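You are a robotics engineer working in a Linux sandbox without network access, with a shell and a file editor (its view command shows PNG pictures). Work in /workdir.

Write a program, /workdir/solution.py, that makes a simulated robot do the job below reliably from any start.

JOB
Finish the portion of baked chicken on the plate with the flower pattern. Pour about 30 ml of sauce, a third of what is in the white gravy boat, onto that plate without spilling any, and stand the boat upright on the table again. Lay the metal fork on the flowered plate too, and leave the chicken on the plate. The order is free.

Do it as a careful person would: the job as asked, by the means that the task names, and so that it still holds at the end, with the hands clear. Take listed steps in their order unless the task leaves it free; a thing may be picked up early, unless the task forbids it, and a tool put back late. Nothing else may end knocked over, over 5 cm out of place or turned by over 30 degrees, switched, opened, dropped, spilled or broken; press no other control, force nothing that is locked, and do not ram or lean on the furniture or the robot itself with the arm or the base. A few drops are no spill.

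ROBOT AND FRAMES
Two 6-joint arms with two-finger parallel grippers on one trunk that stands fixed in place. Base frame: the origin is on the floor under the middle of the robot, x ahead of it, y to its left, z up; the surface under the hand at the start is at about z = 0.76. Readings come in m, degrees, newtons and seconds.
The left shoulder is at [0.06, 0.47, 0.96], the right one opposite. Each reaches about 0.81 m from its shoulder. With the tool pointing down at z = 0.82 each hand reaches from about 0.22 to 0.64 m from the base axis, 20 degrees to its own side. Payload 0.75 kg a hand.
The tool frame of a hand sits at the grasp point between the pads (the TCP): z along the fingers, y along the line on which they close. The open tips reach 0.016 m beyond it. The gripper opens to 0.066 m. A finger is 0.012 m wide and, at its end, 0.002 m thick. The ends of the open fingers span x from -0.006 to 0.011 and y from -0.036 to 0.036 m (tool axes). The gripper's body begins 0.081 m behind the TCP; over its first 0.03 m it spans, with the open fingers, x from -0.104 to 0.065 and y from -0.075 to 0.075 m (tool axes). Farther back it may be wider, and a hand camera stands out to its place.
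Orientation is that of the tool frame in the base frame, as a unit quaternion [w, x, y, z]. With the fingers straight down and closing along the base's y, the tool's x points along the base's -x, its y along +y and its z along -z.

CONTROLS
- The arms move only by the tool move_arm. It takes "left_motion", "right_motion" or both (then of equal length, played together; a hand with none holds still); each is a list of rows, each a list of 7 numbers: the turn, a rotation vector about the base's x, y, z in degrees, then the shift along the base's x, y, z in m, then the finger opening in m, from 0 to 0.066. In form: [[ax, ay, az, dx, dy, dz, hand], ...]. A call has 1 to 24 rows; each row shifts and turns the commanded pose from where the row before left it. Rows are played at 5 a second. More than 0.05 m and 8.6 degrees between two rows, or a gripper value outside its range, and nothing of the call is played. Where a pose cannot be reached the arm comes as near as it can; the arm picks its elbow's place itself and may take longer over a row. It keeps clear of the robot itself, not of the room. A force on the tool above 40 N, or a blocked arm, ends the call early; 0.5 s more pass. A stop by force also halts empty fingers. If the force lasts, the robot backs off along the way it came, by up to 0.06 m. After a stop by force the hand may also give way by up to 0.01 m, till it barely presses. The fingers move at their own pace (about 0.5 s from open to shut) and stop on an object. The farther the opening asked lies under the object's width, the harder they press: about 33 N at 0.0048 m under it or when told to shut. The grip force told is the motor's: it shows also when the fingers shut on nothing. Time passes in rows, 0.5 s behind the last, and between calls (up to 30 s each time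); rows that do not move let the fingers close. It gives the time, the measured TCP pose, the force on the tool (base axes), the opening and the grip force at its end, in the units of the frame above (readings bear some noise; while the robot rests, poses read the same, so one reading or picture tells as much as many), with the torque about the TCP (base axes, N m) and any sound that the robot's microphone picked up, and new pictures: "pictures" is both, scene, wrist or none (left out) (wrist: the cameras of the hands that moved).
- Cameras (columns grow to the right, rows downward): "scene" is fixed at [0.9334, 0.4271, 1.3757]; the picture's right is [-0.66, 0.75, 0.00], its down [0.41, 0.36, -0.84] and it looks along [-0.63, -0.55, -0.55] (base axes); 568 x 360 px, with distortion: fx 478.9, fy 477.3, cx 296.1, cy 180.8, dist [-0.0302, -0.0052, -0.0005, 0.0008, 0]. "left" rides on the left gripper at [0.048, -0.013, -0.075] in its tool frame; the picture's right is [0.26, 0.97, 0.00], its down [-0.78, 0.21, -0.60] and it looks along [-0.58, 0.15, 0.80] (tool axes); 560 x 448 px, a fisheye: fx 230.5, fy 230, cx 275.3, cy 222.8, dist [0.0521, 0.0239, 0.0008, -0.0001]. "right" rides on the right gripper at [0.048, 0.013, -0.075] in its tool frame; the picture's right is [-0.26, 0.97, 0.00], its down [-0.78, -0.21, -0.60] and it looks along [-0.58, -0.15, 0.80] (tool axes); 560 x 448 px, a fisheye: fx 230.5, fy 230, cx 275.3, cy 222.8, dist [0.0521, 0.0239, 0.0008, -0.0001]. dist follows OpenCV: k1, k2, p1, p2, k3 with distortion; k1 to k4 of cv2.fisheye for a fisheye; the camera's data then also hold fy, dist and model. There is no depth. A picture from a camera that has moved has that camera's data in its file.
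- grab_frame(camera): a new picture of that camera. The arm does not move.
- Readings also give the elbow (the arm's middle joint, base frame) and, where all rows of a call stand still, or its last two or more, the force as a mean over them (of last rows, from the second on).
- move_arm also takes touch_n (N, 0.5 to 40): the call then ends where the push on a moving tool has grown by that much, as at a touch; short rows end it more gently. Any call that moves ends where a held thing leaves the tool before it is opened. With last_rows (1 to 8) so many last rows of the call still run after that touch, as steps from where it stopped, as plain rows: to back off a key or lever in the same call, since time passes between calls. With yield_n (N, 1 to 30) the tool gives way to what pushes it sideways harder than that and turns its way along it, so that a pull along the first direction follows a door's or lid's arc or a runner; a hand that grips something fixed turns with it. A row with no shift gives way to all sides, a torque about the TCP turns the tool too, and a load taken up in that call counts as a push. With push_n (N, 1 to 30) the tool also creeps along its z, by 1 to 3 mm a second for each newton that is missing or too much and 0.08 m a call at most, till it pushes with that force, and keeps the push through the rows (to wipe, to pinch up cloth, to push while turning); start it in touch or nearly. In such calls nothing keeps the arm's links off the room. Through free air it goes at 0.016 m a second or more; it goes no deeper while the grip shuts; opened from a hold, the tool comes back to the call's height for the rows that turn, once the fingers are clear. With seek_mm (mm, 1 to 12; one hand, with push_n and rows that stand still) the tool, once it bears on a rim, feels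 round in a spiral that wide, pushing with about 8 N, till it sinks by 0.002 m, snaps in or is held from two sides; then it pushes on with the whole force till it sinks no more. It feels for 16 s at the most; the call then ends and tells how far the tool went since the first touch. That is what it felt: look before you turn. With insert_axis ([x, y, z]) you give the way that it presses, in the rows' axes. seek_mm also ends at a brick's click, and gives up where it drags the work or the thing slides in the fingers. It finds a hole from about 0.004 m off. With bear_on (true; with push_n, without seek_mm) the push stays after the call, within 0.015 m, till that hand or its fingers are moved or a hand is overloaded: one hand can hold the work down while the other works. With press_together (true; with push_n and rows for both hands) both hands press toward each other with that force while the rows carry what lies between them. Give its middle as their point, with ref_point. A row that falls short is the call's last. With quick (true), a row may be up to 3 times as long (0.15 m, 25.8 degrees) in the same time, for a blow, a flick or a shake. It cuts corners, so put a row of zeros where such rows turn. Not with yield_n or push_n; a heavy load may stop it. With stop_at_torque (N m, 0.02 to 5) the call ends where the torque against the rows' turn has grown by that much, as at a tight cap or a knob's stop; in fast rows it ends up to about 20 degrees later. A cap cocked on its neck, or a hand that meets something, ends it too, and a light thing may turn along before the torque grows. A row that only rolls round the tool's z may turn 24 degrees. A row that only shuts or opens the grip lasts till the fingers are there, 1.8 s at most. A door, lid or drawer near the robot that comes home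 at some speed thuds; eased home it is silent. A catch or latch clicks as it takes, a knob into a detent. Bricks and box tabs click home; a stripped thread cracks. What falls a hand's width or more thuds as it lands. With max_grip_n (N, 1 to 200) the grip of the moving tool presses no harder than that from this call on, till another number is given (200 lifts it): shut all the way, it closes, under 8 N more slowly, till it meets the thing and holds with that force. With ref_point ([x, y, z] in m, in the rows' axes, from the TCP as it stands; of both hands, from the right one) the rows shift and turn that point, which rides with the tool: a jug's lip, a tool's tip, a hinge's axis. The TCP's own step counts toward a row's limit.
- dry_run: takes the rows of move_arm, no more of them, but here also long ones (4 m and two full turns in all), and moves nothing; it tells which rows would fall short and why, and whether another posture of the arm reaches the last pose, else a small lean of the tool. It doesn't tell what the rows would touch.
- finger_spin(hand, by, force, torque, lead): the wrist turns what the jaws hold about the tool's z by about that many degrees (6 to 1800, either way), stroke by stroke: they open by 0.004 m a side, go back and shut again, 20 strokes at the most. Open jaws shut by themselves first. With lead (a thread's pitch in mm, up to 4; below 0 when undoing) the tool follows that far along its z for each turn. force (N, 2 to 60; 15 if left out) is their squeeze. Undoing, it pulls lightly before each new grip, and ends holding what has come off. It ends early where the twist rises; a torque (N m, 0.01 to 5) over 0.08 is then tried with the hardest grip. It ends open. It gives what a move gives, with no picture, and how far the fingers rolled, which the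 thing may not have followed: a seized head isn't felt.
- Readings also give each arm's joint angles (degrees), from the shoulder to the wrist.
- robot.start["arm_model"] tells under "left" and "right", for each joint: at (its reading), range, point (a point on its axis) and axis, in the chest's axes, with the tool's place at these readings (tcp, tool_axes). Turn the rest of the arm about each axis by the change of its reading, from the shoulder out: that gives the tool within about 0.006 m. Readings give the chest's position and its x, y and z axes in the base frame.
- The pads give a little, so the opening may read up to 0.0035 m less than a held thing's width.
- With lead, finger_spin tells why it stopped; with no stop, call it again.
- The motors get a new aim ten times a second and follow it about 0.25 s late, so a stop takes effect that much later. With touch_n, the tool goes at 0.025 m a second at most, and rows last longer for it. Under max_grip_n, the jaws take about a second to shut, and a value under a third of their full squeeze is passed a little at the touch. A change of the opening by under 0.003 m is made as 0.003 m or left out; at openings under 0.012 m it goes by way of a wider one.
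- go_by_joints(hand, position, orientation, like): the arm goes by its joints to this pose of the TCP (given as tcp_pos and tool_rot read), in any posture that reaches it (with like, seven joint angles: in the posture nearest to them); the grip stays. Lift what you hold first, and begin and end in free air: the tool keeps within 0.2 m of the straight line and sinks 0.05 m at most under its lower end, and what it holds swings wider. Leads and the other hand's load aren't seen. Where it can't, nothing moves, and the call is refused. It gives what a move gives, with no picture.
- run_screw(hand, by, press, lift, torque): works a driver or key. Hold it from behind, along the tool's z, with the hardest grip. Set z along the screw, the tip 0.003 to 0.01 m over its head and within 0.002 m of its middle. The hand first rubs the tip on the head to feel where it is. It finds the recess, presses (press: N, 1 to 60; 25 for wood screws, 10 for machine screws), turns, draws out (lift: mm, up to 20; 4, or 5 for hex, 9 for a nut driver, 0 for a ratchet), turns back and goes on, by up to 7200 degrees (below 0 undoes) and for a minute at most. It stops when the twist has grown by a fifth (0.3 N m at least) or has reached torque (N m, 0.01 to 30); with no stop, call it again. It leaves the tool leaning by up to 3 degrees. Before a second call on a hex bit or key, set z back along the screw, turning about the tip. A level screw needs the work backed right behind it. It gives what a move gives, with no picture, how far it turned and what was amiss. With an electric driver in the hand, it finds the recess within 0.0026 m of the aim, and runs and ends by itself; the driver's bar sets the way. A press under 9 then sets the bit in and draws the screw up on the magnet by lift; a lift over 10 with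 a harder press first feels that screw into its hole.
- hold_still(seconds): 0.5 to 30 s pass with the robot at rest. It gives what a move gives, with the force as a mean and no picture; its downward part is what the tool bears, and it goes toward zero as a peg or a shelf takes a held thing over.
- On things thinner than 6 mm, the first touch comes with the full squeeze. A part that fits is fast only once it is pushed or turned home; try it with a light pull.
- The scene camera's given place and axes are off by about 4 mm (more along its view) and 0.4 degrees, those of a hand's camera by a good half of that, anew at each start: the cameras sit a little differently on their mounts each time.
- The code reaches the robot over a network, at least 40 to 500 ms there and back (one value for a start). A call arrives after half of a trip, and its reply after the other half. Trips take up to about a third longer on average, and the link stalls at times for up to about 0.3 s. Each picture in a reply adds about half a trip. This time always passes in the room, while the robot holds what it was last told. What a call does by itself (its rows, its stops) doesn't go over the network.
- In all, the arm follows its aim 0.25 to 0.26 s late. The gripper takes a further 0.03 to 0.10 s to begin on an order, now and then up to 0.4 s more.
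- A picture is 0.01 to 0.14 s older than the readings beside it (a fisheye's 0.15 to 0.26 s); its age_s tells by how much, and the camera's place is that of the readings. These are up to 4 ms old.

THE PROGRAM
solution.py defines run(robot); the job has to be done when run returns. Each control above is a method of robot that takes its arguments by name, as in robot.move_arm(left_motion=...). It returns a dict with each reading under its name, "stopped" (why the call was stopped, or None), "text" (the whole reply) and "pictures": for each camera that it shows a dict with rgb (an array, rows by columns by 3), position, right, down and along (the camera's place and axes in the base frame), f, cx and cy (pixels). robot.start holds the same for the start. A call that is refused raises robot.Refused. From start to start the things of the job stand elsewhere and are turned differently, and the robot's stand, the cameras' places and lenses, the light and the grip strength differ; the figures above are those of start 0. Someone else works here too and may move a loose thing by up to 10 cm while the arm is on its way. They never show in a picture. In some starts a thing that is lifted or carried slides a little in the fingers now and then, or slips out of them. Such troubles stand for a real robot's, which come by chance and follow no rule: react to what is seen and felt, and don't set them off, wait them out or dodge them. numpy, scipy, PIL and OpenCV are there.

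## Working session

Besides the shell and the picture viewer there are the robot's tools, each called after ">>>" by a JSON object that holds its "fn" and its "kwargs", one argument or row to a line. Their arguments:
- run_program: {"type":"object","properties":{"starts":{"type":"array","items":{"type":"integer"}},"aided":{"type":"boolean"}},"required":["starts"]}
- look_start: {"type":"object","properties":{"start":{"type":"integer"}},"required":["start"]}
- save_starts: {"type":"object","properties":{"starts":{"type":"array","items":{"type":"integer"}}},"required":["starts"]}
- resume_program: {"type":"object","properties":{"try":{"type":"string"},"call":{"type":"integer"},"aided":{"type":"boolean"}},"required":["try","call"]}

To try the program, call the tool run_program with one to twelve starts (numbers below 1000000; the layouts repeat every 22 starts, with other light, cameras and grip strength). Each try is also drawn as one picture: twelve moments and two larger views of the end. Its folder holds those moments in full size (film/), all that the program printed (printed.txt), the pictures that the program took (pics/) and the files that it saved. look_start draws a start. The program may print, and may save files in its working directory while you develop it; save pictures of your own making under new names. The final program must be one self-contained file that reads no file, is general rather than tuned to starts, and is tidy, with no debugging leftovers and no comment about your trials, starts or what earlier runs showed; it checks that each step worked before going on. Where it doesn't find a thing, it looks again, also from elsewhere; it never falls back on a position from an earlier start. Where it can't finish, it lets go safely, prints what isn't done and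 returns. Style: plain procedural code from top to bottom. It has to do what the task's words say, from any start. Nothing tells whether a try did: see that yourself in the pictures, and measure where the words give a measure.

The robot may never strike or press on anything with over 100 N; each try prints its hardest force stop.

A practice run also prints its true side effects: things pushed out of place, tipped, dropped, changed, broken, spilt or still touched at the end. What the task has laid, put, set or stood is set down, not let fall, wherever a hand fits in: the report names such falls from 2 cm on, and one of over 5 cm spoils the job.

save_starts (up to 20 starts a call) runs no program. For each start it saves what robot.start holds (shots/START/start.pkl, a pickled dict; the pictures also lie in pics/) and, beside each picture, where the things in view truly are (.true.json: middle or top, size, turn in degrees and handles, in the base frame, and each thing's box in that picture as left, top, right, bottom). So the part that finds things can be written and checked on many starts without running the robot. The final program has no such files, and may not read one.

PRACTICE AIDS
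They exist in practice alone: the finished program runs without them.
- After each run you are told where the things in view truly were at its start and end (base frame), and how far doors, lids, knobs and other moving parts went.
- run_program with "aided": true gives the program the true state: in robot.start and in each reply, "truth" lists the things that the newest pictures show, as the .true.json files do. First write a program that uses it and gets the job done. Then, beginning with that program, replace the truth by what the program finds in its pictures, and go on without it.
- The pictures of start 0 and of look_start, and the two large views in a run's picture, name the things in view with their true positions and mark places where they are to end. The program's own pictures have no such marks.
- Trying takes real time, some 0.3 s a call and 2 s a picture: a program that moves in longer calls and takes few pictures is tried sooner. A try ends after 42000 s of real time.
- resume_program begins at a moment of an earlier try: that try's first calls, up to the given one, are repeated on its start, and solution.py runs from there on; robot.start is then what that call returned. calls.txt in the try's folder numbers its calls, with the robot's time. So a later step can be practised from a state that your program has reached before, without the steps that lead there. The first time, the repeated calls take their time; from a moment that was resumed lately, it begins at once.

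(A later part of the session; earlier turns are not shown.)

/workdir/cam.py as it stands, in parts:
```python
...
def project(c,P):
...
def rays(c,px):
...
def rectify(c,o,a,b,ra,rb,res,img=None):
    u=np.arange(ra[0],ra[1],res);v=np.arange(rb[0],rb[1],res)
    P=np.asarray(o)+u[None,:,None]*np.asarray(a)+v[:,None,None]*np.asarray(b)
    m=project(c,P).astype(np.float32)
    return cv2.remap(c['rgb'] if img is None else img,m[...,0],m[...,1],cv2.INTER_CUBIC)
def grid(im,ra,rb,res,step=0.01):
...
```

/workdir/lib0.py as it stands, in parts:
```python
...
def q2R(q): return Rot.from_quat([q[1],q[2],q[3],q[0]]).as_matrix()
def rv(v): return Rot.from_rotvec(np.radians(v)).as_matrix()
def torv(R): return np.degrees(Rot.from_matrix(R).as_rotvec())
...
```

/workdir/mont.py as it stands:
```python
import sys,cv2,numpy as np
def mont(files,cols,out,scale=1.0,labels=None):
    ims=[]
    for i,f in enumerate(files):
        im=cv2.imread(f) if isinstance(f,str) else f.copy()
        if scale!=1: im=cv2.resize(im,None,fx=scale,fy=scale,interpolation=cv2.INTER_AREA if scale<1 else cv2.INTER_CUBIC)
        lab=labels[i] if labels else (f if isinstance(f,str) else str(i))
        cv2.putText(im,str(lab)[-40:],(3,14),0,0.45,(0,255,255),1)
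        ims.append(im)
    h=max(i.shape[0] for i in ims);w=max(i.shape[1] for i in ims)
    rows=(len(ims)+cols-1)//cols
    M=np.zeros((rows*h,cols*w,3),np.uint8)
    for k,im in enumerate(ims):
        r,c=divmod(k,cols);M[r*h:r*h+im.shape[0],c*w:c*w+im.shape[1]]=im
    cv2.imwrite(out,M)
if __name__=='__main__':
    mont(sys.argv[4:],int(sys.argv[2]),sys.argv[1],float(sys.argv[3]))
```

View /workdir/v/a.png

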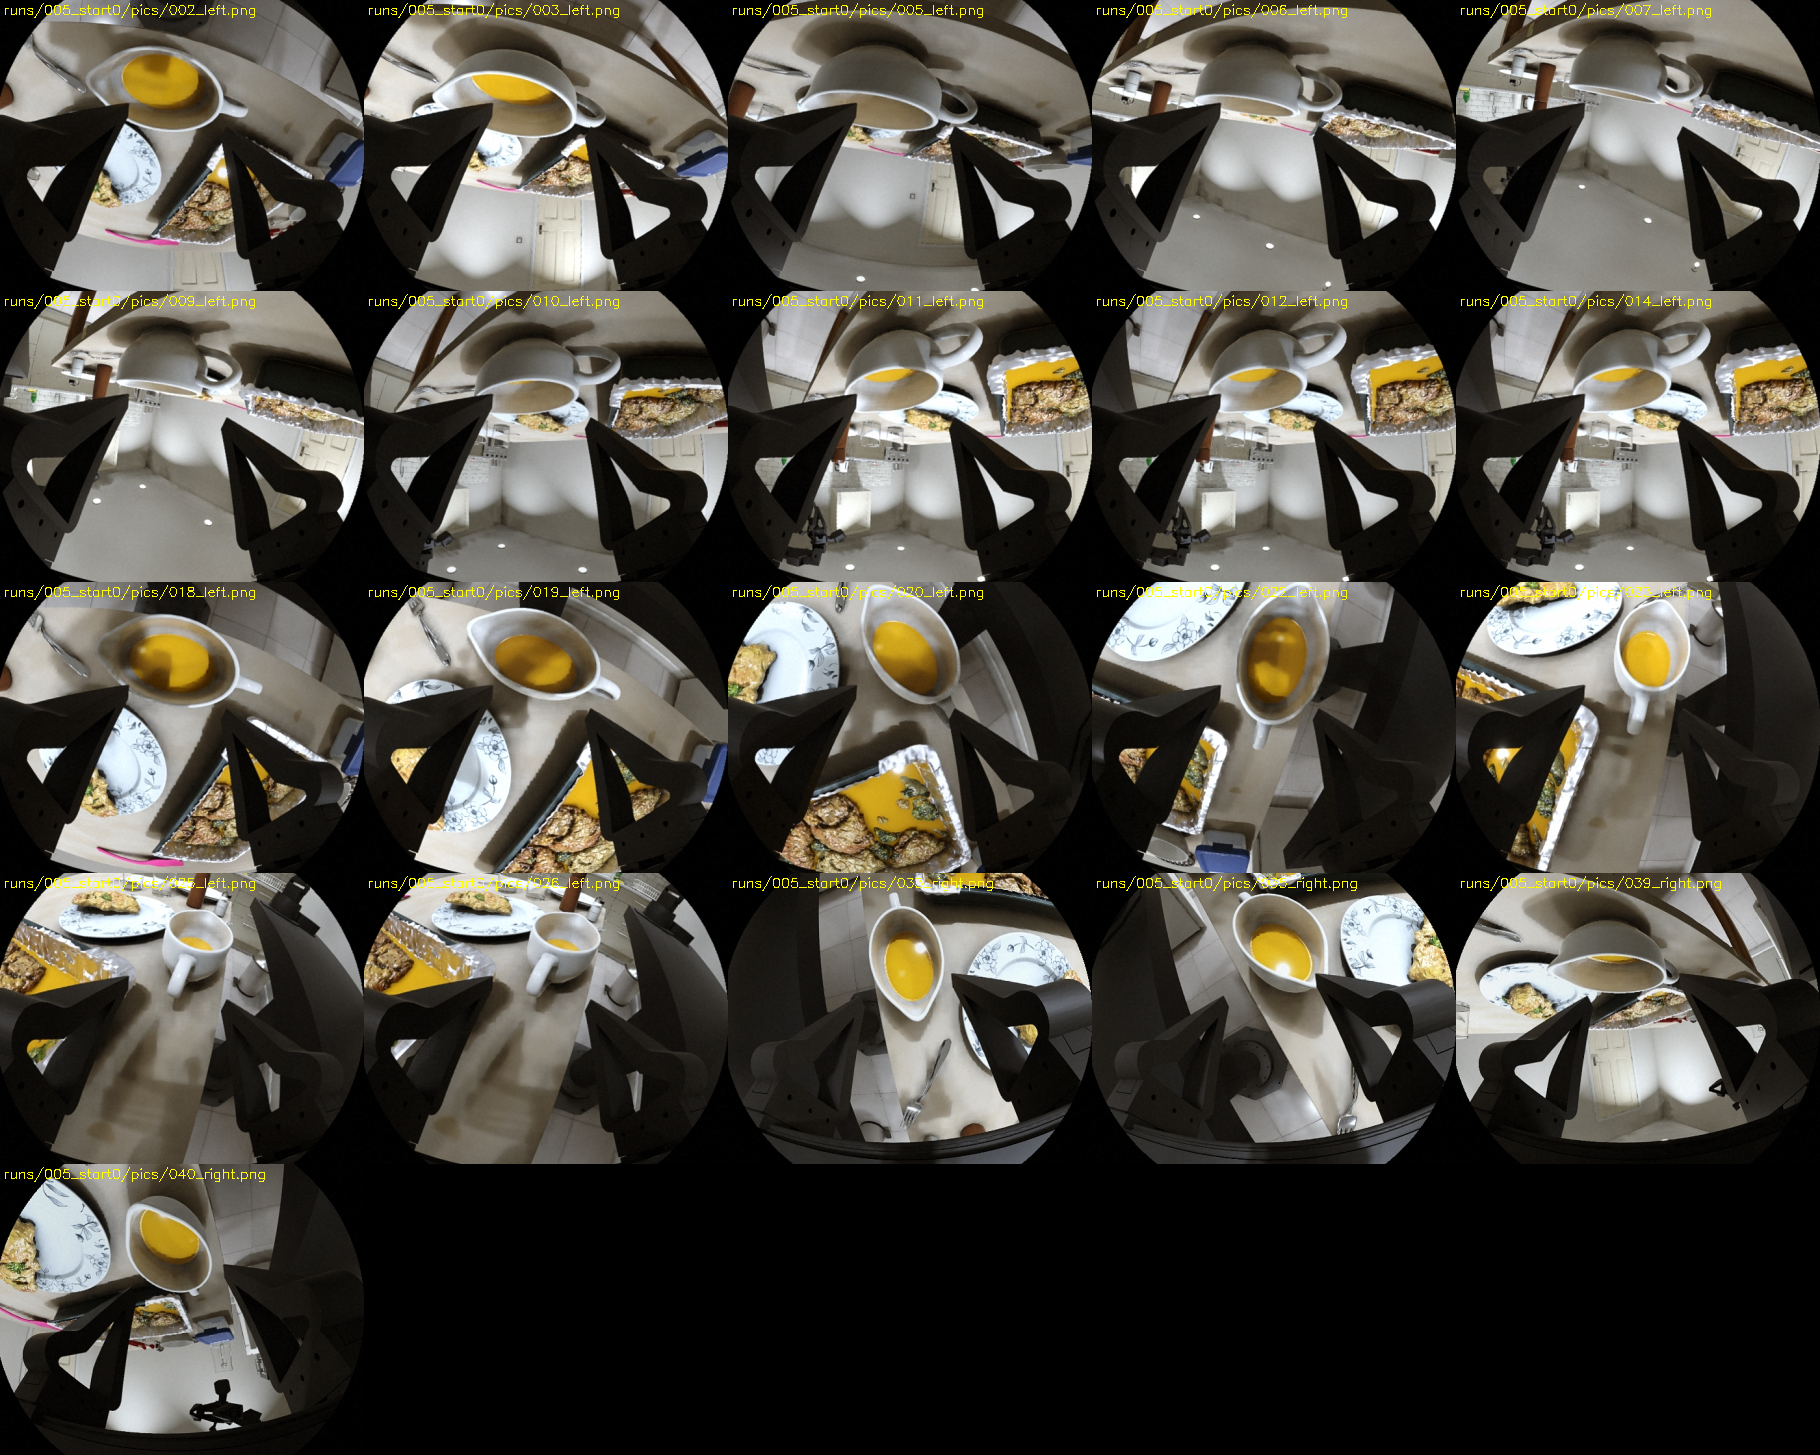

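```bash
cd /workdir
cat > ba.py <<'E'
import pickle,numpy as np,cv2
from cam import *
from lib0 import *
from scipy.optimize import least_squares
from scipy.sparse import lil_matrix
cams=[]
for run in ['003','005']:
    L=pickle.load(open(f'runs/{run}_start0/log.pkl','rb'))
    for i,(tag,r) in enumerate(L):
        if i==0 and run=='005': continue
        for h in('left','right'):
            if h in r.get('pictures',{}):
                c=dict(r['pictures'][h]);c['h']=h;c['tcp']=np.array(r[h+'_tcp_pos']);c['R']=q2R(r[h+'_tool_rot']);c['id']=f'{run}_{i}{h[0]}';c['q']=r[h+'_joint angles']
                if any(np.linalg.norm(c['position']-d['position'])<0.006 for d in cams): continue
                cams.append(c)
print(len(cams))
sift=cv2.SIFT_create(contrastThreshold=0.015)
F=[]
for c in cams:
    g=cv2.cvtColor(c['rgb'],cv2.COLOR_RGB2GRAY)
    ok=cv2.erode((cv2.GaussianBlur(g,(0,0),2)>40).astype(np.uint8),np.ones((9,9),np.uint8))
    g2=cv2.resize(g,None,fx=2,fy=2,interpolation=cv2.INTER_CUBIC)
    k,d=sift.detectAndCompute(g2,cv2.resize(ok,None,fx=2,fy=2,interpolation=cv2.INTER_NEAREST))
    px=[(np.array([p.pt for p in k])-0.25+0.5)/2-0.5];D=[d]
    res=0.001;ra=(-0.5,0.7);rb=(0.25,0.85)
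    im=rectify(c,[0,0,0.775],[0,1,0],[1,0,0],ra,rb,res,g);m=rectify(c,[0,0,0.775],[0,1,0],[1,0,0],ra,rb,res,ok)
    k,d=sift.detectAndCompute(im,m)
    if len(k):
        p=np.array([p.pt for p in k])-0.25;P=np.c_[rb[0]+p[:,1]*res,ra[0]+p[:,0]*res,np.full(len(p),0.775)]
        px.append(project(c,P));D.append(d)
    px=np.concatenate(px);D=np.concatenate(D)
    cc=dict(c,right=[1,0,0],down=[0,1,0],along=[0,0,1])
    F.append((px,D,rays(cc,px)))
Rc=[np.column_stack([c['right'],c['down'],c['along']]) for c in cams]
Rc=[Rot.from_matrix(R).as_matrix() for R in Rc]
bf=cv2.BFMatcher();M=[]
for i in range(len(cams)):
    for j in range(i):
        b=cams[i]['position']-cams[j]['position']
        if np.linalg.norm(b)<0.02: continue
        m=[a for a,bb in bf.knnMatch(F[i][1],F[j][1],k=2) if a.distance<0.72*bb.distance]
        if len(m)<10: continue
        a=np.array([x.queryIdx for x in m]);e=np.array([x.trainIdx for x in m])
        u=F[i][2][a]@Rc[i].T;v=F[j][2][e]@Rc[j].T
        n=np.cross(b,u);n/=np.linalg.norm(n,axis=1,keepdims=True)
        good=np.abs((n*v).sum(1))<0.12
        if good.sum()>=10: M.append((i,j,F[i][2][a][good],F[j][2][e][good]))
print(len(M),sum(len(m[2]) for m in M))
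N=len(cams)
I=np.concatenate([[m[0]]*len(m[2]) for m in M]);J=np.concatenate([[m[1]]*len(m[2]) for m in M]);U=np.concatenate([m[2] for m in M]);V=np.concatenate([m[3] for m in M])
W=np.concatenate([[min(1,np.sqrt(40/len(m[2])))]*len(m[2]) for m in M])
tcp=np.array([c['tcp'] for c in cams]);pos=np.array([c['position'] for c in cams]);Rc=np.array(Rc)
def poses(x):
    x=x.reshape(N,6);dR=Rot.from_rotvec(x[:,:3]).as_matrix()
    return tcp+x[:,3:]+np.einsum('nij,nj->ni',dR,pos-tcp),dR@Rc
def epi(x):
    p,R=poses(x);u=np.einsum('nij,nj->ni',R[I],U);v=np.einsum('nij,nj->ni',R[J],V);b=p[I]-p[J]
    n1=np.cross(b,u);n2=np.cross(b,v)
    return (n1*v).sum(1)/np.sqrt((n1**2).sum(1)+(n2**2).sum(1))*230
x=np.zeros(N*6);pr=np.tile([1/0.06]*3+[1/0.008]*3,N)
for sc in [10,6,4,2,1,1,0.6,0.6,0.5,0.5]:
  for _ in range(2):
    r=epi(x);Jm=np.zeros((len(r),N*6),np.float32)
    for k in range(N*6):
        d=np.zeros(N*6);d[k]=1e-5;Jm[:,k]=(epi(x+d)-r)/1e-5
    w=W**2/(1+(r/sc)**2)**2/max(sc,0.7)**2
    Jm=Jm.astype(float)
    x=x-np.linalg.solve(Jm.T@(Jm*w[:,None])+np.diag(pr**2),Jm.T@(w*r)+pr**2*x)
r=epi(x);print('inl',(np.abs(r)<1).mean(),np.median(np.abs(r)))
p,R=poses(x)
for n,c in enumerate(cams):
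    k=((I==n)|(J==n))&(np.abs(r)<0.7);xx=x.reshape(N,6)[n]
    print(c['id'],k.sum(),'rot',np.degrees(xx[:3]).round(1),'tool',np.degrees(c['R'].T@xx[:3]).round(1),'pos',(xx[3:]*1000).round(1),np.round(c['q']))
    c['read']={k:c[k] for k in('position','right','down','along')};c['n']=k.sum()
    c['position']=p[n];c['right'],c['down'],c['along']=R[n].T
pickle.dump(cams,open('ba.pkl','wb'))
E
time python3 ba.py
```

```text
31
304 16524
inl 0.8013192931493585 0.16986301475422938
003_0l 1106 rot [ 0.9  2.6 -0.7] tool [-0.9  2.5  0.7] pos [-4.5  0.1 -0.1] [51. 11.  0. 78.  0. 92. 51.]
003_0r 339 rot [-1.3 -1.6  1.3] tool [ 1.3 -1.6 -1.3] pos [-0.9 -3.3  6. ] [42. 12.  0. 82.  0. 86. 42.]
003_2l 1912 rot [ 0.7  2.5 -0.3] tool [-0.7  2.5  0.3] pos [-4.1  1.4 -2. ] [50. 23.  0. 82. -0. 75. 50.]
003_4l 775 rot [0.4 3.1 0.3] tool [-3.1 -0.4 -0.1] pos [-6.  -0.1 -1.4] [ 46.  15.   0. 103.  -1.  64. 136.]
003_5l 526 rot [0.3 2.9 0.3] tool [-2.9 -0.3 -0.2] pos [-7.   0.3 -1.3] [ 44.  15.   0. 109.  -2.  58. 134.]
003_7l 416 rot [0.1 2.4 0.2] tool [ 2.4  0.1 -0.2] pos [-4.1 -0.2 -0.7] [ 42.  13.   0. 107.   1.  63. -48.]
003_8l 542 rot [-1.2  1.5  0.1] tool [ 1.2 -1.2 -0.7] pos [-0.6 -4.6  1.4] [ 28.   9.   0. 125.  43.  42. -94.]
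003_9l 346 rot [-1.8 -0.1  0.6] tool [-0.5 -1.8 -0.3] pos [ 4.2 -5.9  4.3] [  15.   12.    0.  133.   74.   51. -134.]
003_10l 1150 rot [ 0.5  2.4 -0.1] tool [-0.5  2.4  0.1] pos [-5.6  1.2 -0.8] [ 44.   8.   0. 101.   0.  71.  44.]
003_11l 543 rot [2.1 1.4 1.6] tool [-2.6  1.4 -0.3] pos [ 0.9  6.7 -3.7] [ 69.   6.   0. 121. -40.  47.  95.]
003_12l 380 rot [2.  0.3 2.4] tool [-3.1  0.3 -0.3] pos [ 2.3  7.7 -0.9] [ 76.   8.   0. 136. -69.  47. 130.]
003_13l 1923 rot [ 0.7  2.5 -0.4] tool [-0.7  2.5  0.4] pos [-4.5  1.5 -1.7] [50. 22.  0. 80.  0. 77. 50.]
005_2l 2106 rot [ 0.8  2.4 -0.1] tool [-0.8  2.5  0.1] pos [-4.2  1.9 -2.1] [52. 22.  0. 88. -1. 69. 52.]
005_3l 525 rot [1.9 1.9 1.2] tool [-2.3  1.9 -0.2] pos [-1.2  5.7 -3.8] [ 67.  15.   0. 108. -30.  52.  84.]
005_4l 243 rot [2.  0.4 2.2] tool [-2.9  0.8 -0.3] pos [ 5.1  7.3 -3.2] [ 75.  13.   0. 124. -63.  43. 113.]
005_5l 247 rot [ 0.8 -0.8  2.4] tool [-2.6 -0.3 -0.5] pos [6.9 4.7 1.4] [  76.    6.    0.  147. -113.   39.  149.]
005_6l 338 rot [ 0.4 -0.9  2.6] tool [-2.7 -0.5 -0.3] pos [8.4 2.1 4.1] [  76.   12.    0.  158. -140.   58.  174.]
005_7l 346 rot [-0.6 -1.7  3.3] tool [-3.3 -1.6 -0.8] pos [7.5 0.4 2.2] [  61.    6.    0.  161. -163.   50.  175.]
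005_8l 614 rot [ 1.1 -0.4  2.3] tool [-2.3  0.7 -0.9] pos [ 8.1  4.3 -0.3] [ 66.   0.   0. 140. -86.  20. 100.]
005_9l 662 rot [ 0.1 -0.8  2.4] tool [-2.1 -0.  -1.3] pos [10.   0.6  2.1] [  53.   -2.    0.  140. -117.    1.  109.]
005_14l 2402 rot [-1.9  0.2 -0. ] tool [1.8 0.2 0.5] pos [ 3.3 -6.3 -1.7] [  45.   34.    0.   71. -169.  -86. -137.]
005_15l 1794 rot [-2.1  0.   0.2] tool [1.9 0.4 0.9] pos [ 2.9 -6.5 -1.7] [  37.   45.    0.   57. -159. -100. -134.]
005_16l 1323 rot [-1.6 -0.5  0.7] tool [1.6 0.9 0.2] pos [ 4.6 -6.3  0. ] [  31.   29.    0.   86. -150.  -77. -114.]
005_17l 993 rot [-1.7  0.2  0.4] tool [-0.1  1.7 -0.4] pos [ 3.  -7.8  0.5] [  44.   14.    0.  104. -167.  -54.  -53.]
005_18l 826 rot [-0.  -0.9  1.5] tool [ 1.7  0.  -0.5] pos [ 7.9 -2.1  0.2] [  23.    8.    0.  129. -116.  -46. -115.]
005_19l 413 rot [ 1.9 -0.4  1.8] tool [ 1.9 -1.8  0.1] pos [ 6.3  1.7 -2.9] [   8.   23.    0.  146.  -76.  -67. -169.]
005_20l 762 rot [ 2.2 -0.1  1.4] tool [ 1.5 -2.1  0.1] pos [ 6.4  1.9 -3. ] [  12.   24.    0.  151.  -65.  -69. -175.]
005_25r 824 rot [-0.3 -2.5  1.6] tool [-1.2 -0.3 -2.7] pos [-7.8 -2.6  0.8] [ 54.  29.   0.  82.  29.  44. 127.]
005_26r 544 rot [-0.9 -2.   2.3] tool [ 0.2 -0.1 -3.1] pos [-12.   -3.8   0.8] [ 62.  22.   0. 111.  92.   5.  84.]
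005_29r 213 rot [ 0.7 -2.   3. ] tool [-1.3 -2.  -2.8] pos [-14.7   2.2   5. ] [ 75.  30.   0.  88. -40.  35.  63.]
005_30r 519 rot [-0.1 -2.6  1.7] tool [ 1.4 -0.4 -2.7] pos [-10.4  -2.5   3.1] [ 59.  31.   0.  79.  15.  44. -29.]
real	0m58.051s
user	1m42.639s
sys	0m0.719s
```

```bash
cd /workdir; cat > kin.py <<'E'
import numpy as np
from scipy.spatial.transform import Rotation as Rot
JO=[0,1,3,4,5,6]
def fk(model,q,chest=(0,0,0.9601),full=False):
    R=np.eye(3);t=np.zeros(3);ax=[];pt=[]
    for j in JO:
        a=np.array(model['axis'][j]);a=a/np.linalg.norm(a);p=np.array(model['point'][j])
        ax.append(R@a);pt.append(R@p+t+chest)
        Q=Rot.from_rotvec(a*np.radians(q[j]-model['at'][j])).as_matrix()
        t=R@(p-Q@p)+t;R=R@Q
    P=R@np.array(model['tcp'])+t+chest;T=R@np.array(model['tool_axes']).T
    return (P,T,np.array(ax),np.array(pt)) if full else (P,T)
E
python3 - <<'E'
import pickle,numpy as np
from kin import *
from lib0 import *
cams=pickle.load(open('ba.pkl','rb'));st=pickle.load(open('shots/0/start.pkl','rb'))
rows=[];y=[];ids=[]
for c in cams:
    m=st['arm_model'][c['h']]
    P,T,ax,pt=fk(m,c['q'],full=True)
    R0=np.column_stack([c['read'][k] for k in('right','down','along')]);R1=np.column_stack([c[k] for k in('right','down','along')])
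    dR=R1@Rot.from_matrix(R0).as_matrix().T;w=Rot.from_matrix(dR).as_rotvec();dp=c['position']-c['read']['position']
    C=c['position'];hand=c['h']=='right'
    A=np.zeros((6,7+2*12+6))
    A[:3,:3]=np.eye(3);A[3:,:3]=np.array([np.cross(e,C-[0.34,0.115,0.76]) for e in np.eye(3)]).T;A[3:,3:6]=np.eye(3);A[3:,6]=C-[0.34,0.115,0.76]
    o=7+12*hand
    for j in range(6):
        A[:3,o+j]=ax[j];A[3:,o+j]=np.cross(ax[j],C-pt[j])
        com=[pt[2],pt[4],pt[4]+0.1*T[:,2]];ms=[1.2,1.0,0.9];tau=sum(ms[k]*ax[j]@np.cross(com[k]-pt[j],[0,0,-9.8]) for k in range(3) if (k==2 or j<=1+k))
        A[:,31+j]=A[:,o+j]*tau
    A[:3,o+6:o+9]=T;A[3:,o+9:o+12]=T
    S=np.r_[[1/0.003]*3,[1/0.001]*3]
    rows.append(A*S[:,None]);y.append(np.r_[w,dp]*S);ids.append(c['id'])
    if c['id'] in('003_8l','005_20l'): print((P-c['tcp']).round(4),torv(T@c['R'].T).round(2))
A=np.concatenate(rows);y=np.concatenate(y)
pr=np.r_[[1/0.05]*3,[1/0.02]*3,1/0.05,*[[1/0.04]*6+[1/0.004]*3+[1/0.002]*3]*2,[1/0.02]*6]
x=np.linalg.solve(A.T@A+np.diag(pr**2),A.T@y)
print('gauge',np.degrees(x[:3]).round(2),(x[3:6]*1000).round(1),x[6].round(4))
for o in(7,19): print('joints',np.degrees(x[o:o+6]).round(2),'mount',np.degrees(x[o+6:o+9]).round(2),(x[o+9:o+12]*1000).round(1))
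print('compl deg/Nm',np.degrees(x[31:]).round(2))
r=(y-A@x).reshape(-1,6)/S
for i,k in zip(ids,r): print(i,np.degrees(k[:3]).round(1),(k[3:]*1000).round(1))
E
```

```text
[-0.0003 -0.0005  0.0004] [ 0.02 -0.07  0.05]
[ 0.0001  0.0001 -0.0002] [0.01 0.01 0.11]
gauge [ 0.29  0.48 -0.38] [-4.7 -4.5 -1.1] 0.0084
joints [-1.06  0.07 -0.16  1.74  1.55 -1.32] mount [-0.45 -0.15 -0.01] [0.2 1.1 3.2]
joints [ 1.32  0.31 -0.41 -2.67 -0.99 -0.24] mount [0.08 0.07 0.01] [ 0.   0.7 -3.7]
compl deg/Nm [ 0.   -0.   -0.    0.14  0.04  0.  ]
003_0l [ 0.1 -0.  -0. ] [-0.2 -0.8 -0.1]
003_0r [-0.2  0.4 -0.1] [0.8 1.  3. ]
003_2l [-0.  -0.1 -0.1] [ 0.2  0.  -0.4]
003_4l [0. 0. 0.] [ 0.7  0.2 -0.2]
003_5l [-0.1 -0.1 -0.1] [-0.3  0.3  0.2]
003_7l [0.2 0.3 0. ] [-0.1 -0.6  0.5]
003_8l [ 0.   0.2 -0.1] [ 0.7 -0.6  0.6]
003_9l [ 0.1 -0.1 -0.1] [ 1.1 -0.9 -0. ]
003_10l [-0.  -0.1 -0. ] [-0.5  0.3 -0.1]
003_11l [ 0.  -0.  -0.1] [ 1.4  0.5 -0.6]
003_12l [ 0. -0.  0.] [-0.5 -0.1 -0. ]
003_13l [-0.  -0.1 -0.1] [-0.3  0.4 -0.3]
005_2l [-0.1 -0.  -0.1] [ 0.2  0.4 -0.4]
005_3l [-0.   0.  -0.1] [ 0.4  0.5 -0.2]
005_4l [ 0.1 -0.  -0. ] [ 1.5  0.4 -1. ]
005_5l [ 0.   0.1 -0.1] [-1.3  0.9 -0.1]
005_6l [0.1 0.6 0.2] [-0.8 -0.4  0.7]
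005_7l [-0.4 -0.3  1. ] [-2.8 -1.7 -2.9]
005_8l [-0.1  0.  -0.1] [0.5 0.3 0.3]
005_9l [0.  0.2 0.2] [ 0.2 -0.3  1.1]
005_14l [-0. -0. -0.] [0.5 0.5 0.1]
005_15l [ 0.  0. -0.] [-0.2 -0.3 -0.1]
005_16l [-0. -0. -0.] [-0.1  0.2  0.1]
005_17l [-0.  -0.2 -0. ] [-0.5  0.6  0.2]
005_18l [ 0.  -0.1 -0.1] [-0.1  0.2 -0.4]
005_19l [ 0.  0. -0.] [-0.3  0.4  1. ]
005_20l [ 0.1  0.2 -0.3] [0.6 0.2 1.6]
005_25r [ 0.1 -0.2 -0.1] [-1.1  0.1 -0.3]
005_26r [-0.  0.  0.] [ 0.5 -0.1 -0.7]
005_29r [ 0.2 -0.2  0.1] [ 1.4 -1.1 -1.9]
005_30r [ 0.1 -0.1 -0.1] [-1.6 -0.3  0.3]
```

```bash
cd /workdir
python3 - <<'E'
import pickle,numpy as np
from cam import *
from lib0 import *
from mont import mont
cams=pickle.load(open('ba.pkl','rb'))
G=rv([0.29,0.48,-0.38]);o=np.array([0.34,0.115,0.76])
for c in cams:
    c['position']=o+G.T@(c['position']-o-np.array([-4.7,-4.5,-1.1])/1000)/1.0084
    for k in('right','down','along'): c[k]=G.T@c[k]
pickle.dump(cams,open('ba2.pkl','wb'))
C={c['id']:c for c in cams}
ims=[];lab=[]
ra,rb,res=(-0.115,0.115),(-0.09,0.015),0.0003
for i in ['005_4l','003_12l','005_5l','005_29r']:
    ims.append(grid(rectify(C[i],o,[0,-1,0],[0,0,-1],ra,rb,res),ra,rb,res)[...,::-1]);lab.append(i)
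rb=(-0.055,0.055)
for i in ['003_13l','005_25r']:
    ims.append(grid(rectify(C[i],o+[0,0,0.068],[0,-1,0],[-1,0,0],ra,rb,res),ra,rb,res)[...,::-1]);lab.append(i)
mont(ims,2,'v/a.png',labels=lab)
E
```

```text
(no output)
```

View /workdir/v/a.png

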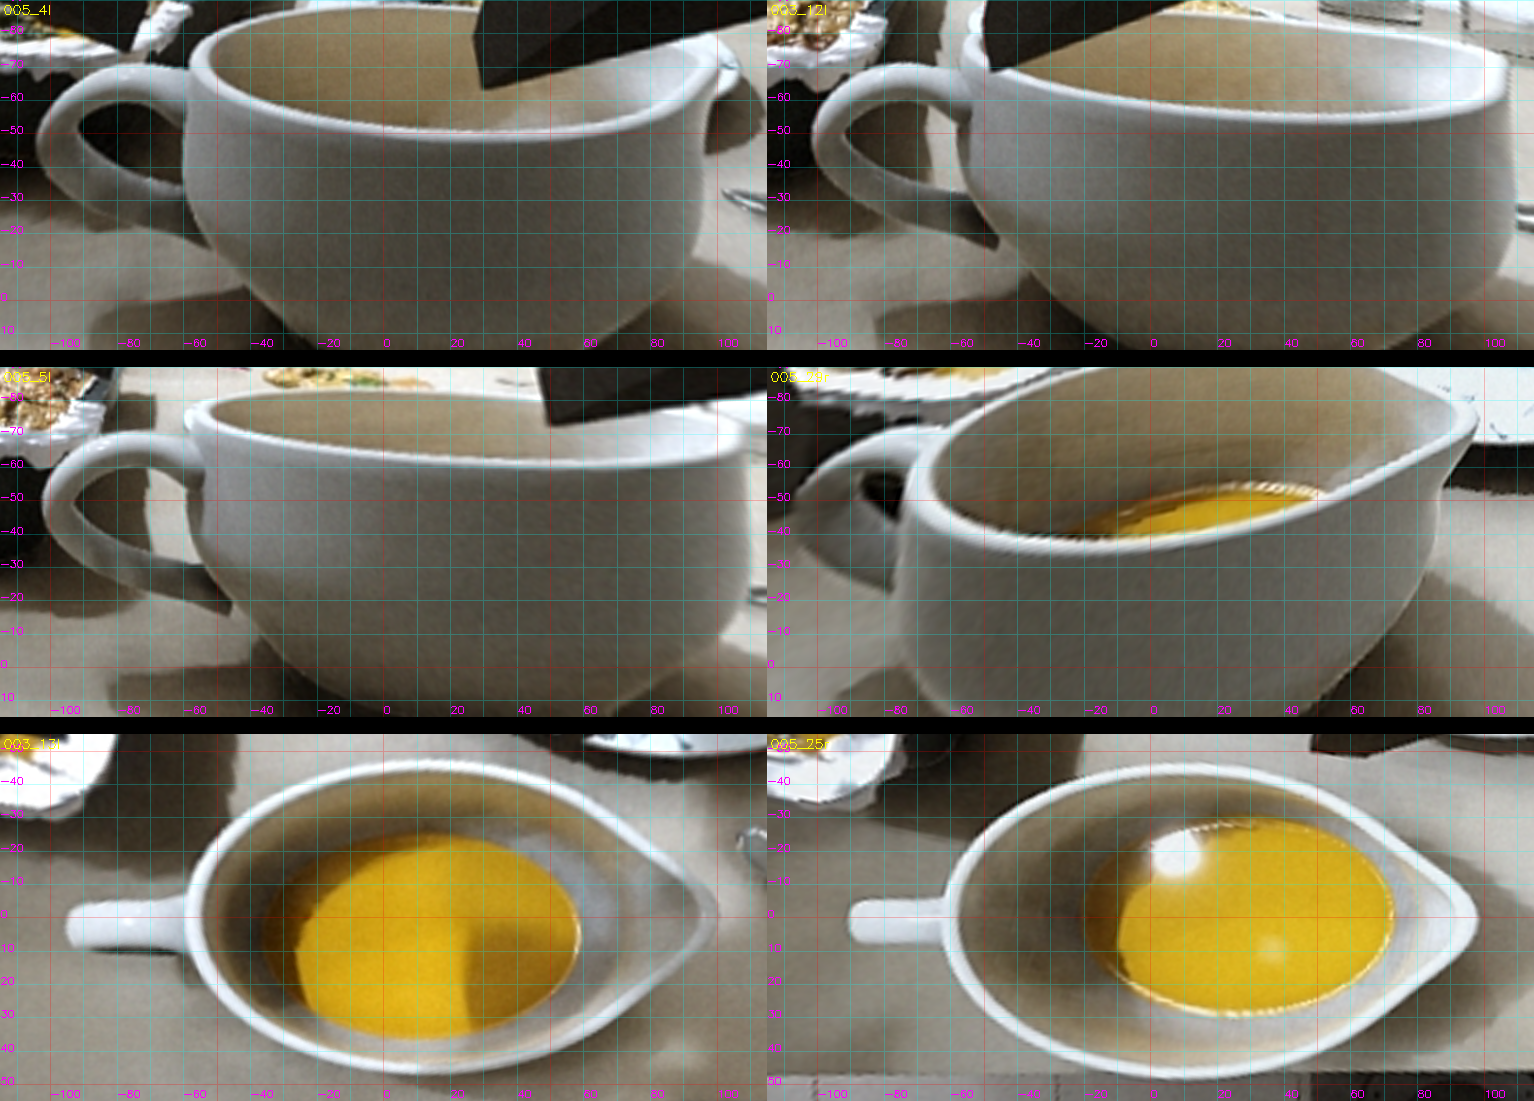

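```bash
cd /workdir; cat > shape.py <<'E'
import pickle,numpy as np,cv2
from cam import *
from lib0 import *
from mont import mont
from scipy.interpolate import CubicSpline,PchipInterpolator
from scipy.ndimage import map_coordinates
# mm. boat frame: x to spout, y left, z up
ZS=np.array([3,8,16,26,38,50,60,70.])
P0=dict(uc=[12.],a=[70.],b=[44.5],sp=[14.],w=[0.35],zr=[70,0,0,0.],rho=[2.],
        k=[0.5,0.62,0.78,0.92,1.02,1.04,1.02,1.0],kb=[0]*8,spz=[0,0,0,0,0.05,0.2,0.5,1.],rr=[0]*5,pinch=[0.],
        hx=[-57,-70,-85,-95,-96,-88,-70,-52.],hz=[57,63,62,54,44,34,27,23.],hr=[4.,6.7],
        sauce=[27,12,58,37,0.],pose=[0.]*4)
keys=list(P0);sz=[len(P0[k]) for k in keys]
def pack(P): return np.concatenate([np.array(P[k],float) for k in keys])
def unpack(x): return dict(zip(keys,np.split(x,np.cumsum(sz)[:-1])))
def wrap(p): return (p+np.pi)%(2*np.pi)-np.pi
def rimz(P,ph):
    g=np.exp(-(wrap(ph)/P['w'][0])**2)
    return P['zr'][0]+P['zr'][1]*np.cos(ph)+P['zr'][2]*np.cos(2*ph)+P['zr'][3]*g
def rim(P,ph):
    g=np.exp(-(wrap(ph)/P['w'][0])**2)
    r=1+0.01*sum(P['rr'][i]*np.cos((i+3)*ph) for i in range(5))
    return np.stack([P['uc'][0]+P['a'][0]*np.cos(ph)*r+P['sp'][0]*g,P['b'][0]*np.sin(ph)*r*(1-0.1*P['pinch'][0]*g),rimz(P,ph)],-1)
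def body(P,ph,z):
    g=np.exp(-(wrap(ph)/P['w'][0])**2)
    k=CubicSpline(ZS,P['k'],bc_type='natural')(z);kb=k+CubicSpline(ZS,P['kb'],bc_type='natural')(z);s=CubicSpline(ZS,P['spz'],bc_type='natural')(z)
    return np.stack([P['uc'][0]+P['a'][0]*k*np.cos(ph)+P['sp'][0]*g*s,P['b'][0]*kb*np.sin(ph)*(1-0.1*P['pinch'][0]*g*s),z+(rimz(P,ph)-70)*(z/70)**2],-1)
def handle(P,t):
    return np.stack([CubicSpline(np.arange(8),P['hx'])(t),0*t,CubicSpline(np.arange(8),P['hz'])(t)],-1)
def sauce(P,ph):
    z,u,a,b,e=P['sauce']
    return np.stack([u+a*np.cos(ph)+e*np.cos(2*ph),b*np.sin(ph),z+0*ph],-1)
def unit(v): return v/np.linalg.norm(v,axis=-1,keepdims=True)
def inside(P,X):
    z=np.clip(X[...,2],3,70);k=CubicSpline(ZS,P['k'],bc_type='natural')(z)
    ph=np.arctan2(X[...,1]/P['b'][0],(X[...,0]-P['uc'][0])/P['a'][0]);B=body(P,ph,z)
    return np.hypot(X[...,0]-P['uc'][0],X[...,1])-np.hypot(B[...,0]-P['uc'][0],B[...,1]),X[...,2]-rimz(P,ph)
def hidden(P,X,eye,start=6):
    s=np.arange(start,170,1.5);Y=X[:,None]+unit(eye-X)[:,None]*s[:,None]
    d,h=inside(P,Y)
    return ((d<0.5)&(d>-5)&(h<3)&(Y[...,2]>0)).any(1)
def select(P,eye):
    out=[]
    ph=np.linspace(-np.pi,np.pi,100,endpoint=False);C=rim(P,ph);T=unit(rim(P,ph+1e-3)-C);V=unit(eye-C);m=unit(np.cross(T,V))
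    for sg in(1,-1):
        X=C+sg*m*P['rho'][0];ok=(sg*m[:,2]>-0.25)&~hidden(P,X+sg*m*2.5,eye,8)&(np.abs((T*V).sum(1))<0.9)
        out.append(('rim',ph[ok],sg*m[ok],T[ok]))
    Z,PH=np.meshgrid(np.linspace(8,62,28),np.linspace(-np.pi,np.pi,121),indexing='ij')
    B=body(P,PH,Z);N=unit(np.cross(body(P,PH+1e-3,Z)-B,body(P,PH,Z+1e-2)-B));f=(N*unit(eye-B)).sum(-1)
    i,j=np.nonzero(f[:,:-1]*f[:,1:]<0);w=f[i,j]/(f[i,j]-f[i,j+1]);p1=PH[i,j]+w*(PH[0,1]-PH[0,0]);z1=Z[i,j];n1=N[i,j]
    i,j=np.nonzero(f[:-1]*f[1:]<0);w=f[i,j]/(f[i,j]-f[i+1,j]);p2=PH[i,j];z2=Z[i,j]+w*2;n2=N[i,j]
    p,z,n=np.r_[p1,p2],np.r_[z1,z2],np.r_[n1,n2]
    if len(p):
        X=body(P,p,z);ok=~hidden(P,X+n*3,eye,3)
        out.append(('body',(p[ok],z[ok]),n[ok],unit(np.cross(n,eye-X))[ok]))
    t=np.linspace(0.8,6.2,22);C=handle(P,t);T=unit(handle(P,t+1e-3)-C);V=unit(eye-C);m=unit(np.cross(T,V))
    for sg in(1,-1):
        X=C+sg*m*6;ok=~hidden(P,X,eye)&(np.abs((T*V).sum(1))<0.8)
        Y=handle(P,np.linspace(0,7,60));dd=Y[None]-X[:,None];al=(dd*V[:,None]).sum(-1);pe=np.linalg.norm(dd-al[...,None]*V[:,None],axis=-1)
        ok&=~((np.abs(al)>14)&(pe<9)).any(1)
        out.append(('handle',t[ok],sg*m[ok],T[ok]))
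    ph=np.linspace(-np.pi,np.pi,60,endpoint=False);C=sauce(P,ph);T=unit(sauce(P,ph+1e-3)-C);m=np.cross(T,[0,0,1.])
    ok=~hidden(P,C+[0,0,2]-m*2,eye,12)
    out.append(('sauce',ph[ok],m[ok],T[ok]))
    return out
def points(P,sel):
    X=[]
    for kind,par,m,T in sel:
        if kind=='rim': X.append(rim(P,par)+m*P['rho'][0])
        if kind=='body': X.append(body(P,*par))
        if kind=='sauce': X.append(sauce(P,par))
        if kind=='handle':
            e=np.array([P['hr'][0],P['hr'][1],P['hr'][0]]);X.append(handle(P,par)+m*e**2/np.linalg.norm(m*e,axis=1,keepdims=True))
    return np.concatenate(X)
def world(P):
    return rv([0,0,-90+P['pose'][3]]),np.array([0.34,0.115,0.76])+P['pose'][:3]/1000
def feats(c):
    f=c['rgb'].astype(np.float32)+8;l=np.log(f)
    return [cv2.GaussianBlur(x,(0,0),0.7) for x in (l.mean(2),1.5*(l[...,0]-l[...,2]))],cv2.GaussianBlur(1-f[...,2]/f[...,0],(0,0),0.6),cv2.dilate((cv2.GaussianBlur(c['rgb'].max(2),(0,0),1)<42).astype(np.float32),np.ones((5,5)))
def search(c,px,n,kinds,K):
    s=np.arange(-K-1,K+1.01,0.5);t=np.c_[-n[:,1],n[:,0]]
    Q=px[:,None,None]+s[None,:,None,None]*n[:,None,None]+np.array([-1.5,0,1.5])[None,None,:,None]*t[:,None,None]
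    S=lambda im:map_coordinates(im,[Q[...,1],Q[...,0]],order=1).mean(2)
    g=np.sqrt(sum(np.gradient(S(x),axis=1)**2 for x in c['F'][0]));gs=np.maximum(-np.gradient(S(c['F'][1]),axis=1),0)
    g=np.where((kinds=='sauce')[:,None],gs,g)
    pk=(g[:,1:-1]>=g[:,:-2])&(g[:,1:-1]>=g[:,2:]);sc=np.sqrt(g[:,1:-1])*pk*np.exp(-(s[1:-1]/K)**2)
    j=sc.argmax(1)+1;i=np.arange(len(j));d=s[j]+0.25*(g[i,j-1]-g[i,j+1])/(g[i,j-1]-2*g[i,j]+g[i,j+1]-1e-9)
    ok=(g[i,j]>0.012)&(np.abs(d)<K)&(px[:,1]>5)&(map_coordinates(c['F'][2],[px[:,1],px[:,0]],order=0)<0.5)
    return np.where(ok,d,0),ok
def cproj(c,X,P,d):
    R,t=world(P);W=X/1000@R.T+t;o=np.array([0.34,0.115,0.8]);return project(c,(W-o)@rv(d[:3]).T+o+d[3:]/1000)
if __name__=='__main__':
    cams=[c for c in pickle.load(open('ba2.pkl','rb')) if c['id'] not in('003_0r','005_7l','005_6l')]
    for c in cams: c['F']=feats(c)
    x=pack(P0);x0=x.copy();D=np.zeros((len(cams),6))
    sig=pack(dict(uc=[5],a=[5],b=[5],sp=[8],w=[0.2],zr=[5,5,5,5],rho=[1],k=[0.2]*7+[0.03],kb=[0.015]*8,spz=[0.02,0.02,0.03,0.1,0.3,0.3,0.3,0.1],rr=[0.5]*5,pinch=[3],hx=[2]*8,hz=[2]*8,hr=[1,1],sauce=[10,5,10,10,1],pose=[0.01,1,0.01,1]))
    for K in [9,9,7,6,5,4,3,3,2.5,2.5,2,2]:
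        P=unpack(x);R,t=world(P);n=len(x);H=np.zeros((n+D.size,)*2);g=np.zeros(n+D.size);res={}
        for ci,c in enumerate(cams):
            eye=R.T@(c['position']-t)*1000;sel=select(P,eye);X=points(P,sel);T=np.concatenate([s[3] for s in sel]);m=np.concatenate([s[2] for s in sel]);kinds=np.concatenate([[s[0]]*len(s[2]) for s in sel])
            px=cproj(c,X,P,D[ci]);tt=unit(cproj(c,X+T*0.1,P,D[ci])-px);nn=np.c_[-tt[:,1],tt[:,0]];nn*=np.sign(((cproj(c,X+m*0.1,P,D[ci])-px)*nn).sum(1))[:,None]
            d,ok=search(c,px,nn,kinds,K);J=np.zeros((len(d),len(g)))
            for k in range(n):
                y=x.copy();y[k]+=1e-4;Q=unpack(y);J[:,k]=((cproj(c,points(Q,sel),Q,D[ci])-px)*nn).sum(1)/1e-4
            for k in range(6):
                J[:,n+ci*6+k]=((cproj(c,X,P,D[ci]+np.eye(6)[k]*1e-4)-px)*nn).sum(1)/1e-4
            w=ok/(1+(d/(K/3))**2)**2/(K/2)**2;H+=J.T@(J*w[:,None]);g+=J.T@(w*d);c['dbg']=(px,nn,d,ok,kinds)
            for kk in set(kinds): res.setdefault(str(kk),[]).extend(np.abs(d[ok&(kinds==kk)]))
        pr=np.r_[1/sig**2,np.tile([1/0.3**2]*3+[1/0.7**2]*3,len(cams))]
        dx=np.linalg.solve(H+np.diag(pr),g-pr*np.r_[x-x0,D.ravel()]);x+=dx[:n];D+=dx[n:].reshape(-1,6)
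        print(K,{k:round(float(np.median(v)),2) for k,v in res.items()},flush=True)
    P=unpack(x)
    for k in P: print(k,P[k].round(3).tolist())
    pickle.dump((P,D),open('shape.pkl','wb'))
    ims=[]
    for c in cams[1::2][:12]:
        px,nn,d,ok,kinds=c['dbg'];o=(px.mean(0)-[140,90]).astype(int);im=cv2.warpAffine(c['rgb'][...,::-1].copy(),np.array([[1.6,0,-o[0]*1.6+.3],[0,1.6,-o[1]*1.6+.3]]),(448,290),flags=cv2.INTER_CUBIC)
        for p,k in zip(px,ok): im[np.clip(int(round((p[1]-o[1])*1.6+.3)),0,289),np.clip(int(round((p[0]-o[0])*1.6+.3)),0,447)]=(0,0,255) if k else (255,0,0)
        ims.append(im)
    mont(ims,4,'v/a.png')
E
time python3 shape.py
```

```text
9 {'handle': 2.21, 'body': 1.8, 'rim': 2.61, 'sauce': 0.95}
9 {'handle': 1.05, 'body': 0.96, 'rim': 2.05, 'sauce': 0.41}
7 {'handle': 0.74, 'body': 0.52, 'rim': 1.34, 'sauce': 0.36}
6 {'handle': 0.58, 'body': 0.4, 'rim': 0.91, 'sauce': 0.33}
5 {'handle': 0.48, 'body': 0.39, 'rim': 0.62, 'sauce': 0.29}
4 {'handle': 0.43, 'body': 0.31, 'rim': 0.52, 'sauce': 0.27}
3 {'handle': 0.36, 'body': 0.3, 'rim': 0.47, 'sauce': 0.25}
3 {'handle': 0.27, 'body': 0.25, 'rim': 0.44, 'sauce': 0.24}
2.5 {'handle': 0.25, 'body': 0.25, 'rim': 0.43, 'sauce': 0.23}
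2.5 {'handle': 0.24, 'body': 0.23, 'rim': 0.42, 'sauce': 0.22}
2 {'handle': 0.23, 'body': 0.22, 'rim': 0.4, 'sauce': 0.22}
2 {'handle': 0.23, 'body': 0.21, 'rim': 0.4, 'sauce': 0.21}
uc [13.001]
a [67.9]
b [44.272]
sp [13.461]
w [0.351]
zr [73.448, -0.901, 1.092, 1.193]
rho [2.13]
k [0.556, 0.698, 0.817, 0.945, 1.058, 1.068, 1.055, 1.031]
kb [0.0, -0.0, -0.003, -0.007, -0.005, -0.006, -0.003, 0.001]
spz [-0.0, 0.0, -0.001, 0.02, -0.005, -0.037, 0.467, 0.995]
rr [-0.183, 0.269, 0.012, -0.104, -0.003]
pinch [-0.915]
hx [-56.88, -69.281, -85.959, -96.733, -96.137, -85.91, -69.346, -51.786]
hz [57.165, 65.579, 64.139, 54.753, 44.851, 35.765, 29.814, 23.66]
hr [5.191, 6.875]
sauce [27.604, 12.919, 57.894, 37.413, -0.058]
pose [-0.003, -0.504, 0.0, 0.307]
real	0m29.676s
user	0m57.501s
sys	0m0.218s
```

View /workdir/v/a.png

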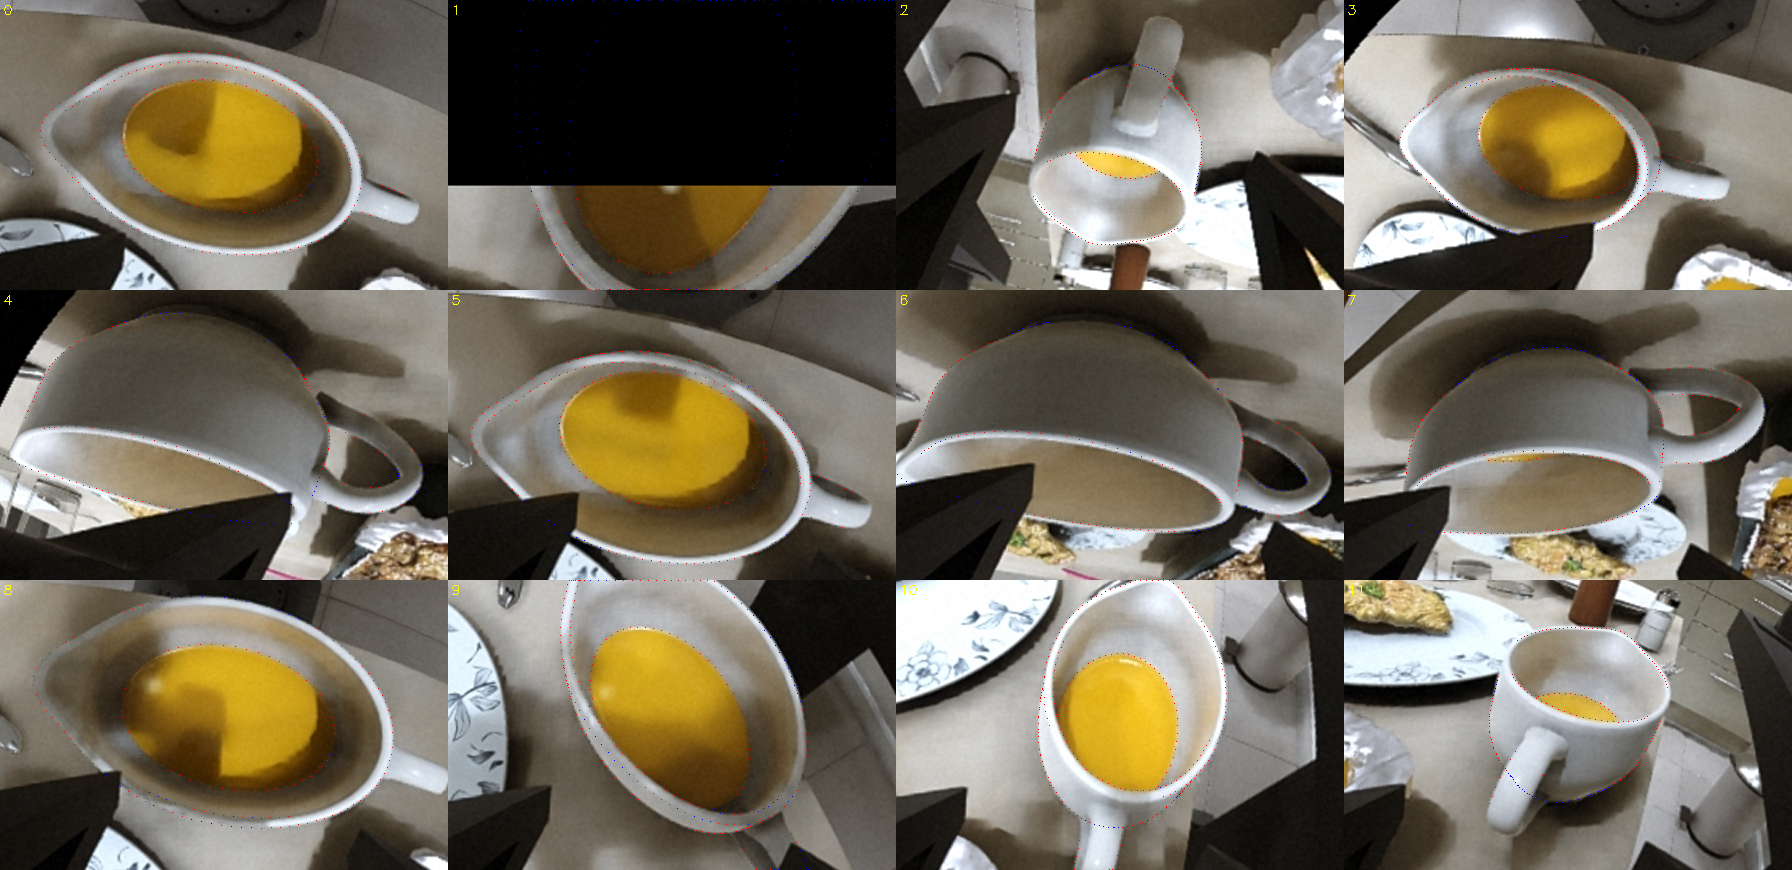

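```bash
cd /workdir; cat > shview.py <<'E'
from shape import *
P,D=pickle.load(open('shape.pkl','rb'))
cams=[c for c in pickle.load(open('ba2.pkl','rb')) if c['id'] not in('003_0r','005_7l','005_6l')]
ims=[];R,t=world(P)
for ci,c in enumerate(cams):
    if c['id'] not in('003_13l','005_15l','005_25r','005_3l','005_18l','005_29r'): continue
    sel=select(P,R.T@(c['position']-t)*1000);px=cproj(c,points(P,sel),P,D[ci]);Z=3.2
    o=((px.min(0)+px.max(0))/2-[125,75]);im=cv2.warpAffine(c['rgb'][...,::-1].copy(),np.array([[Z,0,-o[0]*Z],[0,Z,-o[1]*Z]]),(800,480),flags=cv2.INTER_CUBIC)
    for p in px: cv2.circle(im,tuple(((p-o)*Z*16).astype(int)),12,(0,0,255),-1,cv2.LINE_AA,4)
    ims.append(im)
mont(ims,2,'v/a.png')
E
python3 shview.py
```

```text
(no output)
```

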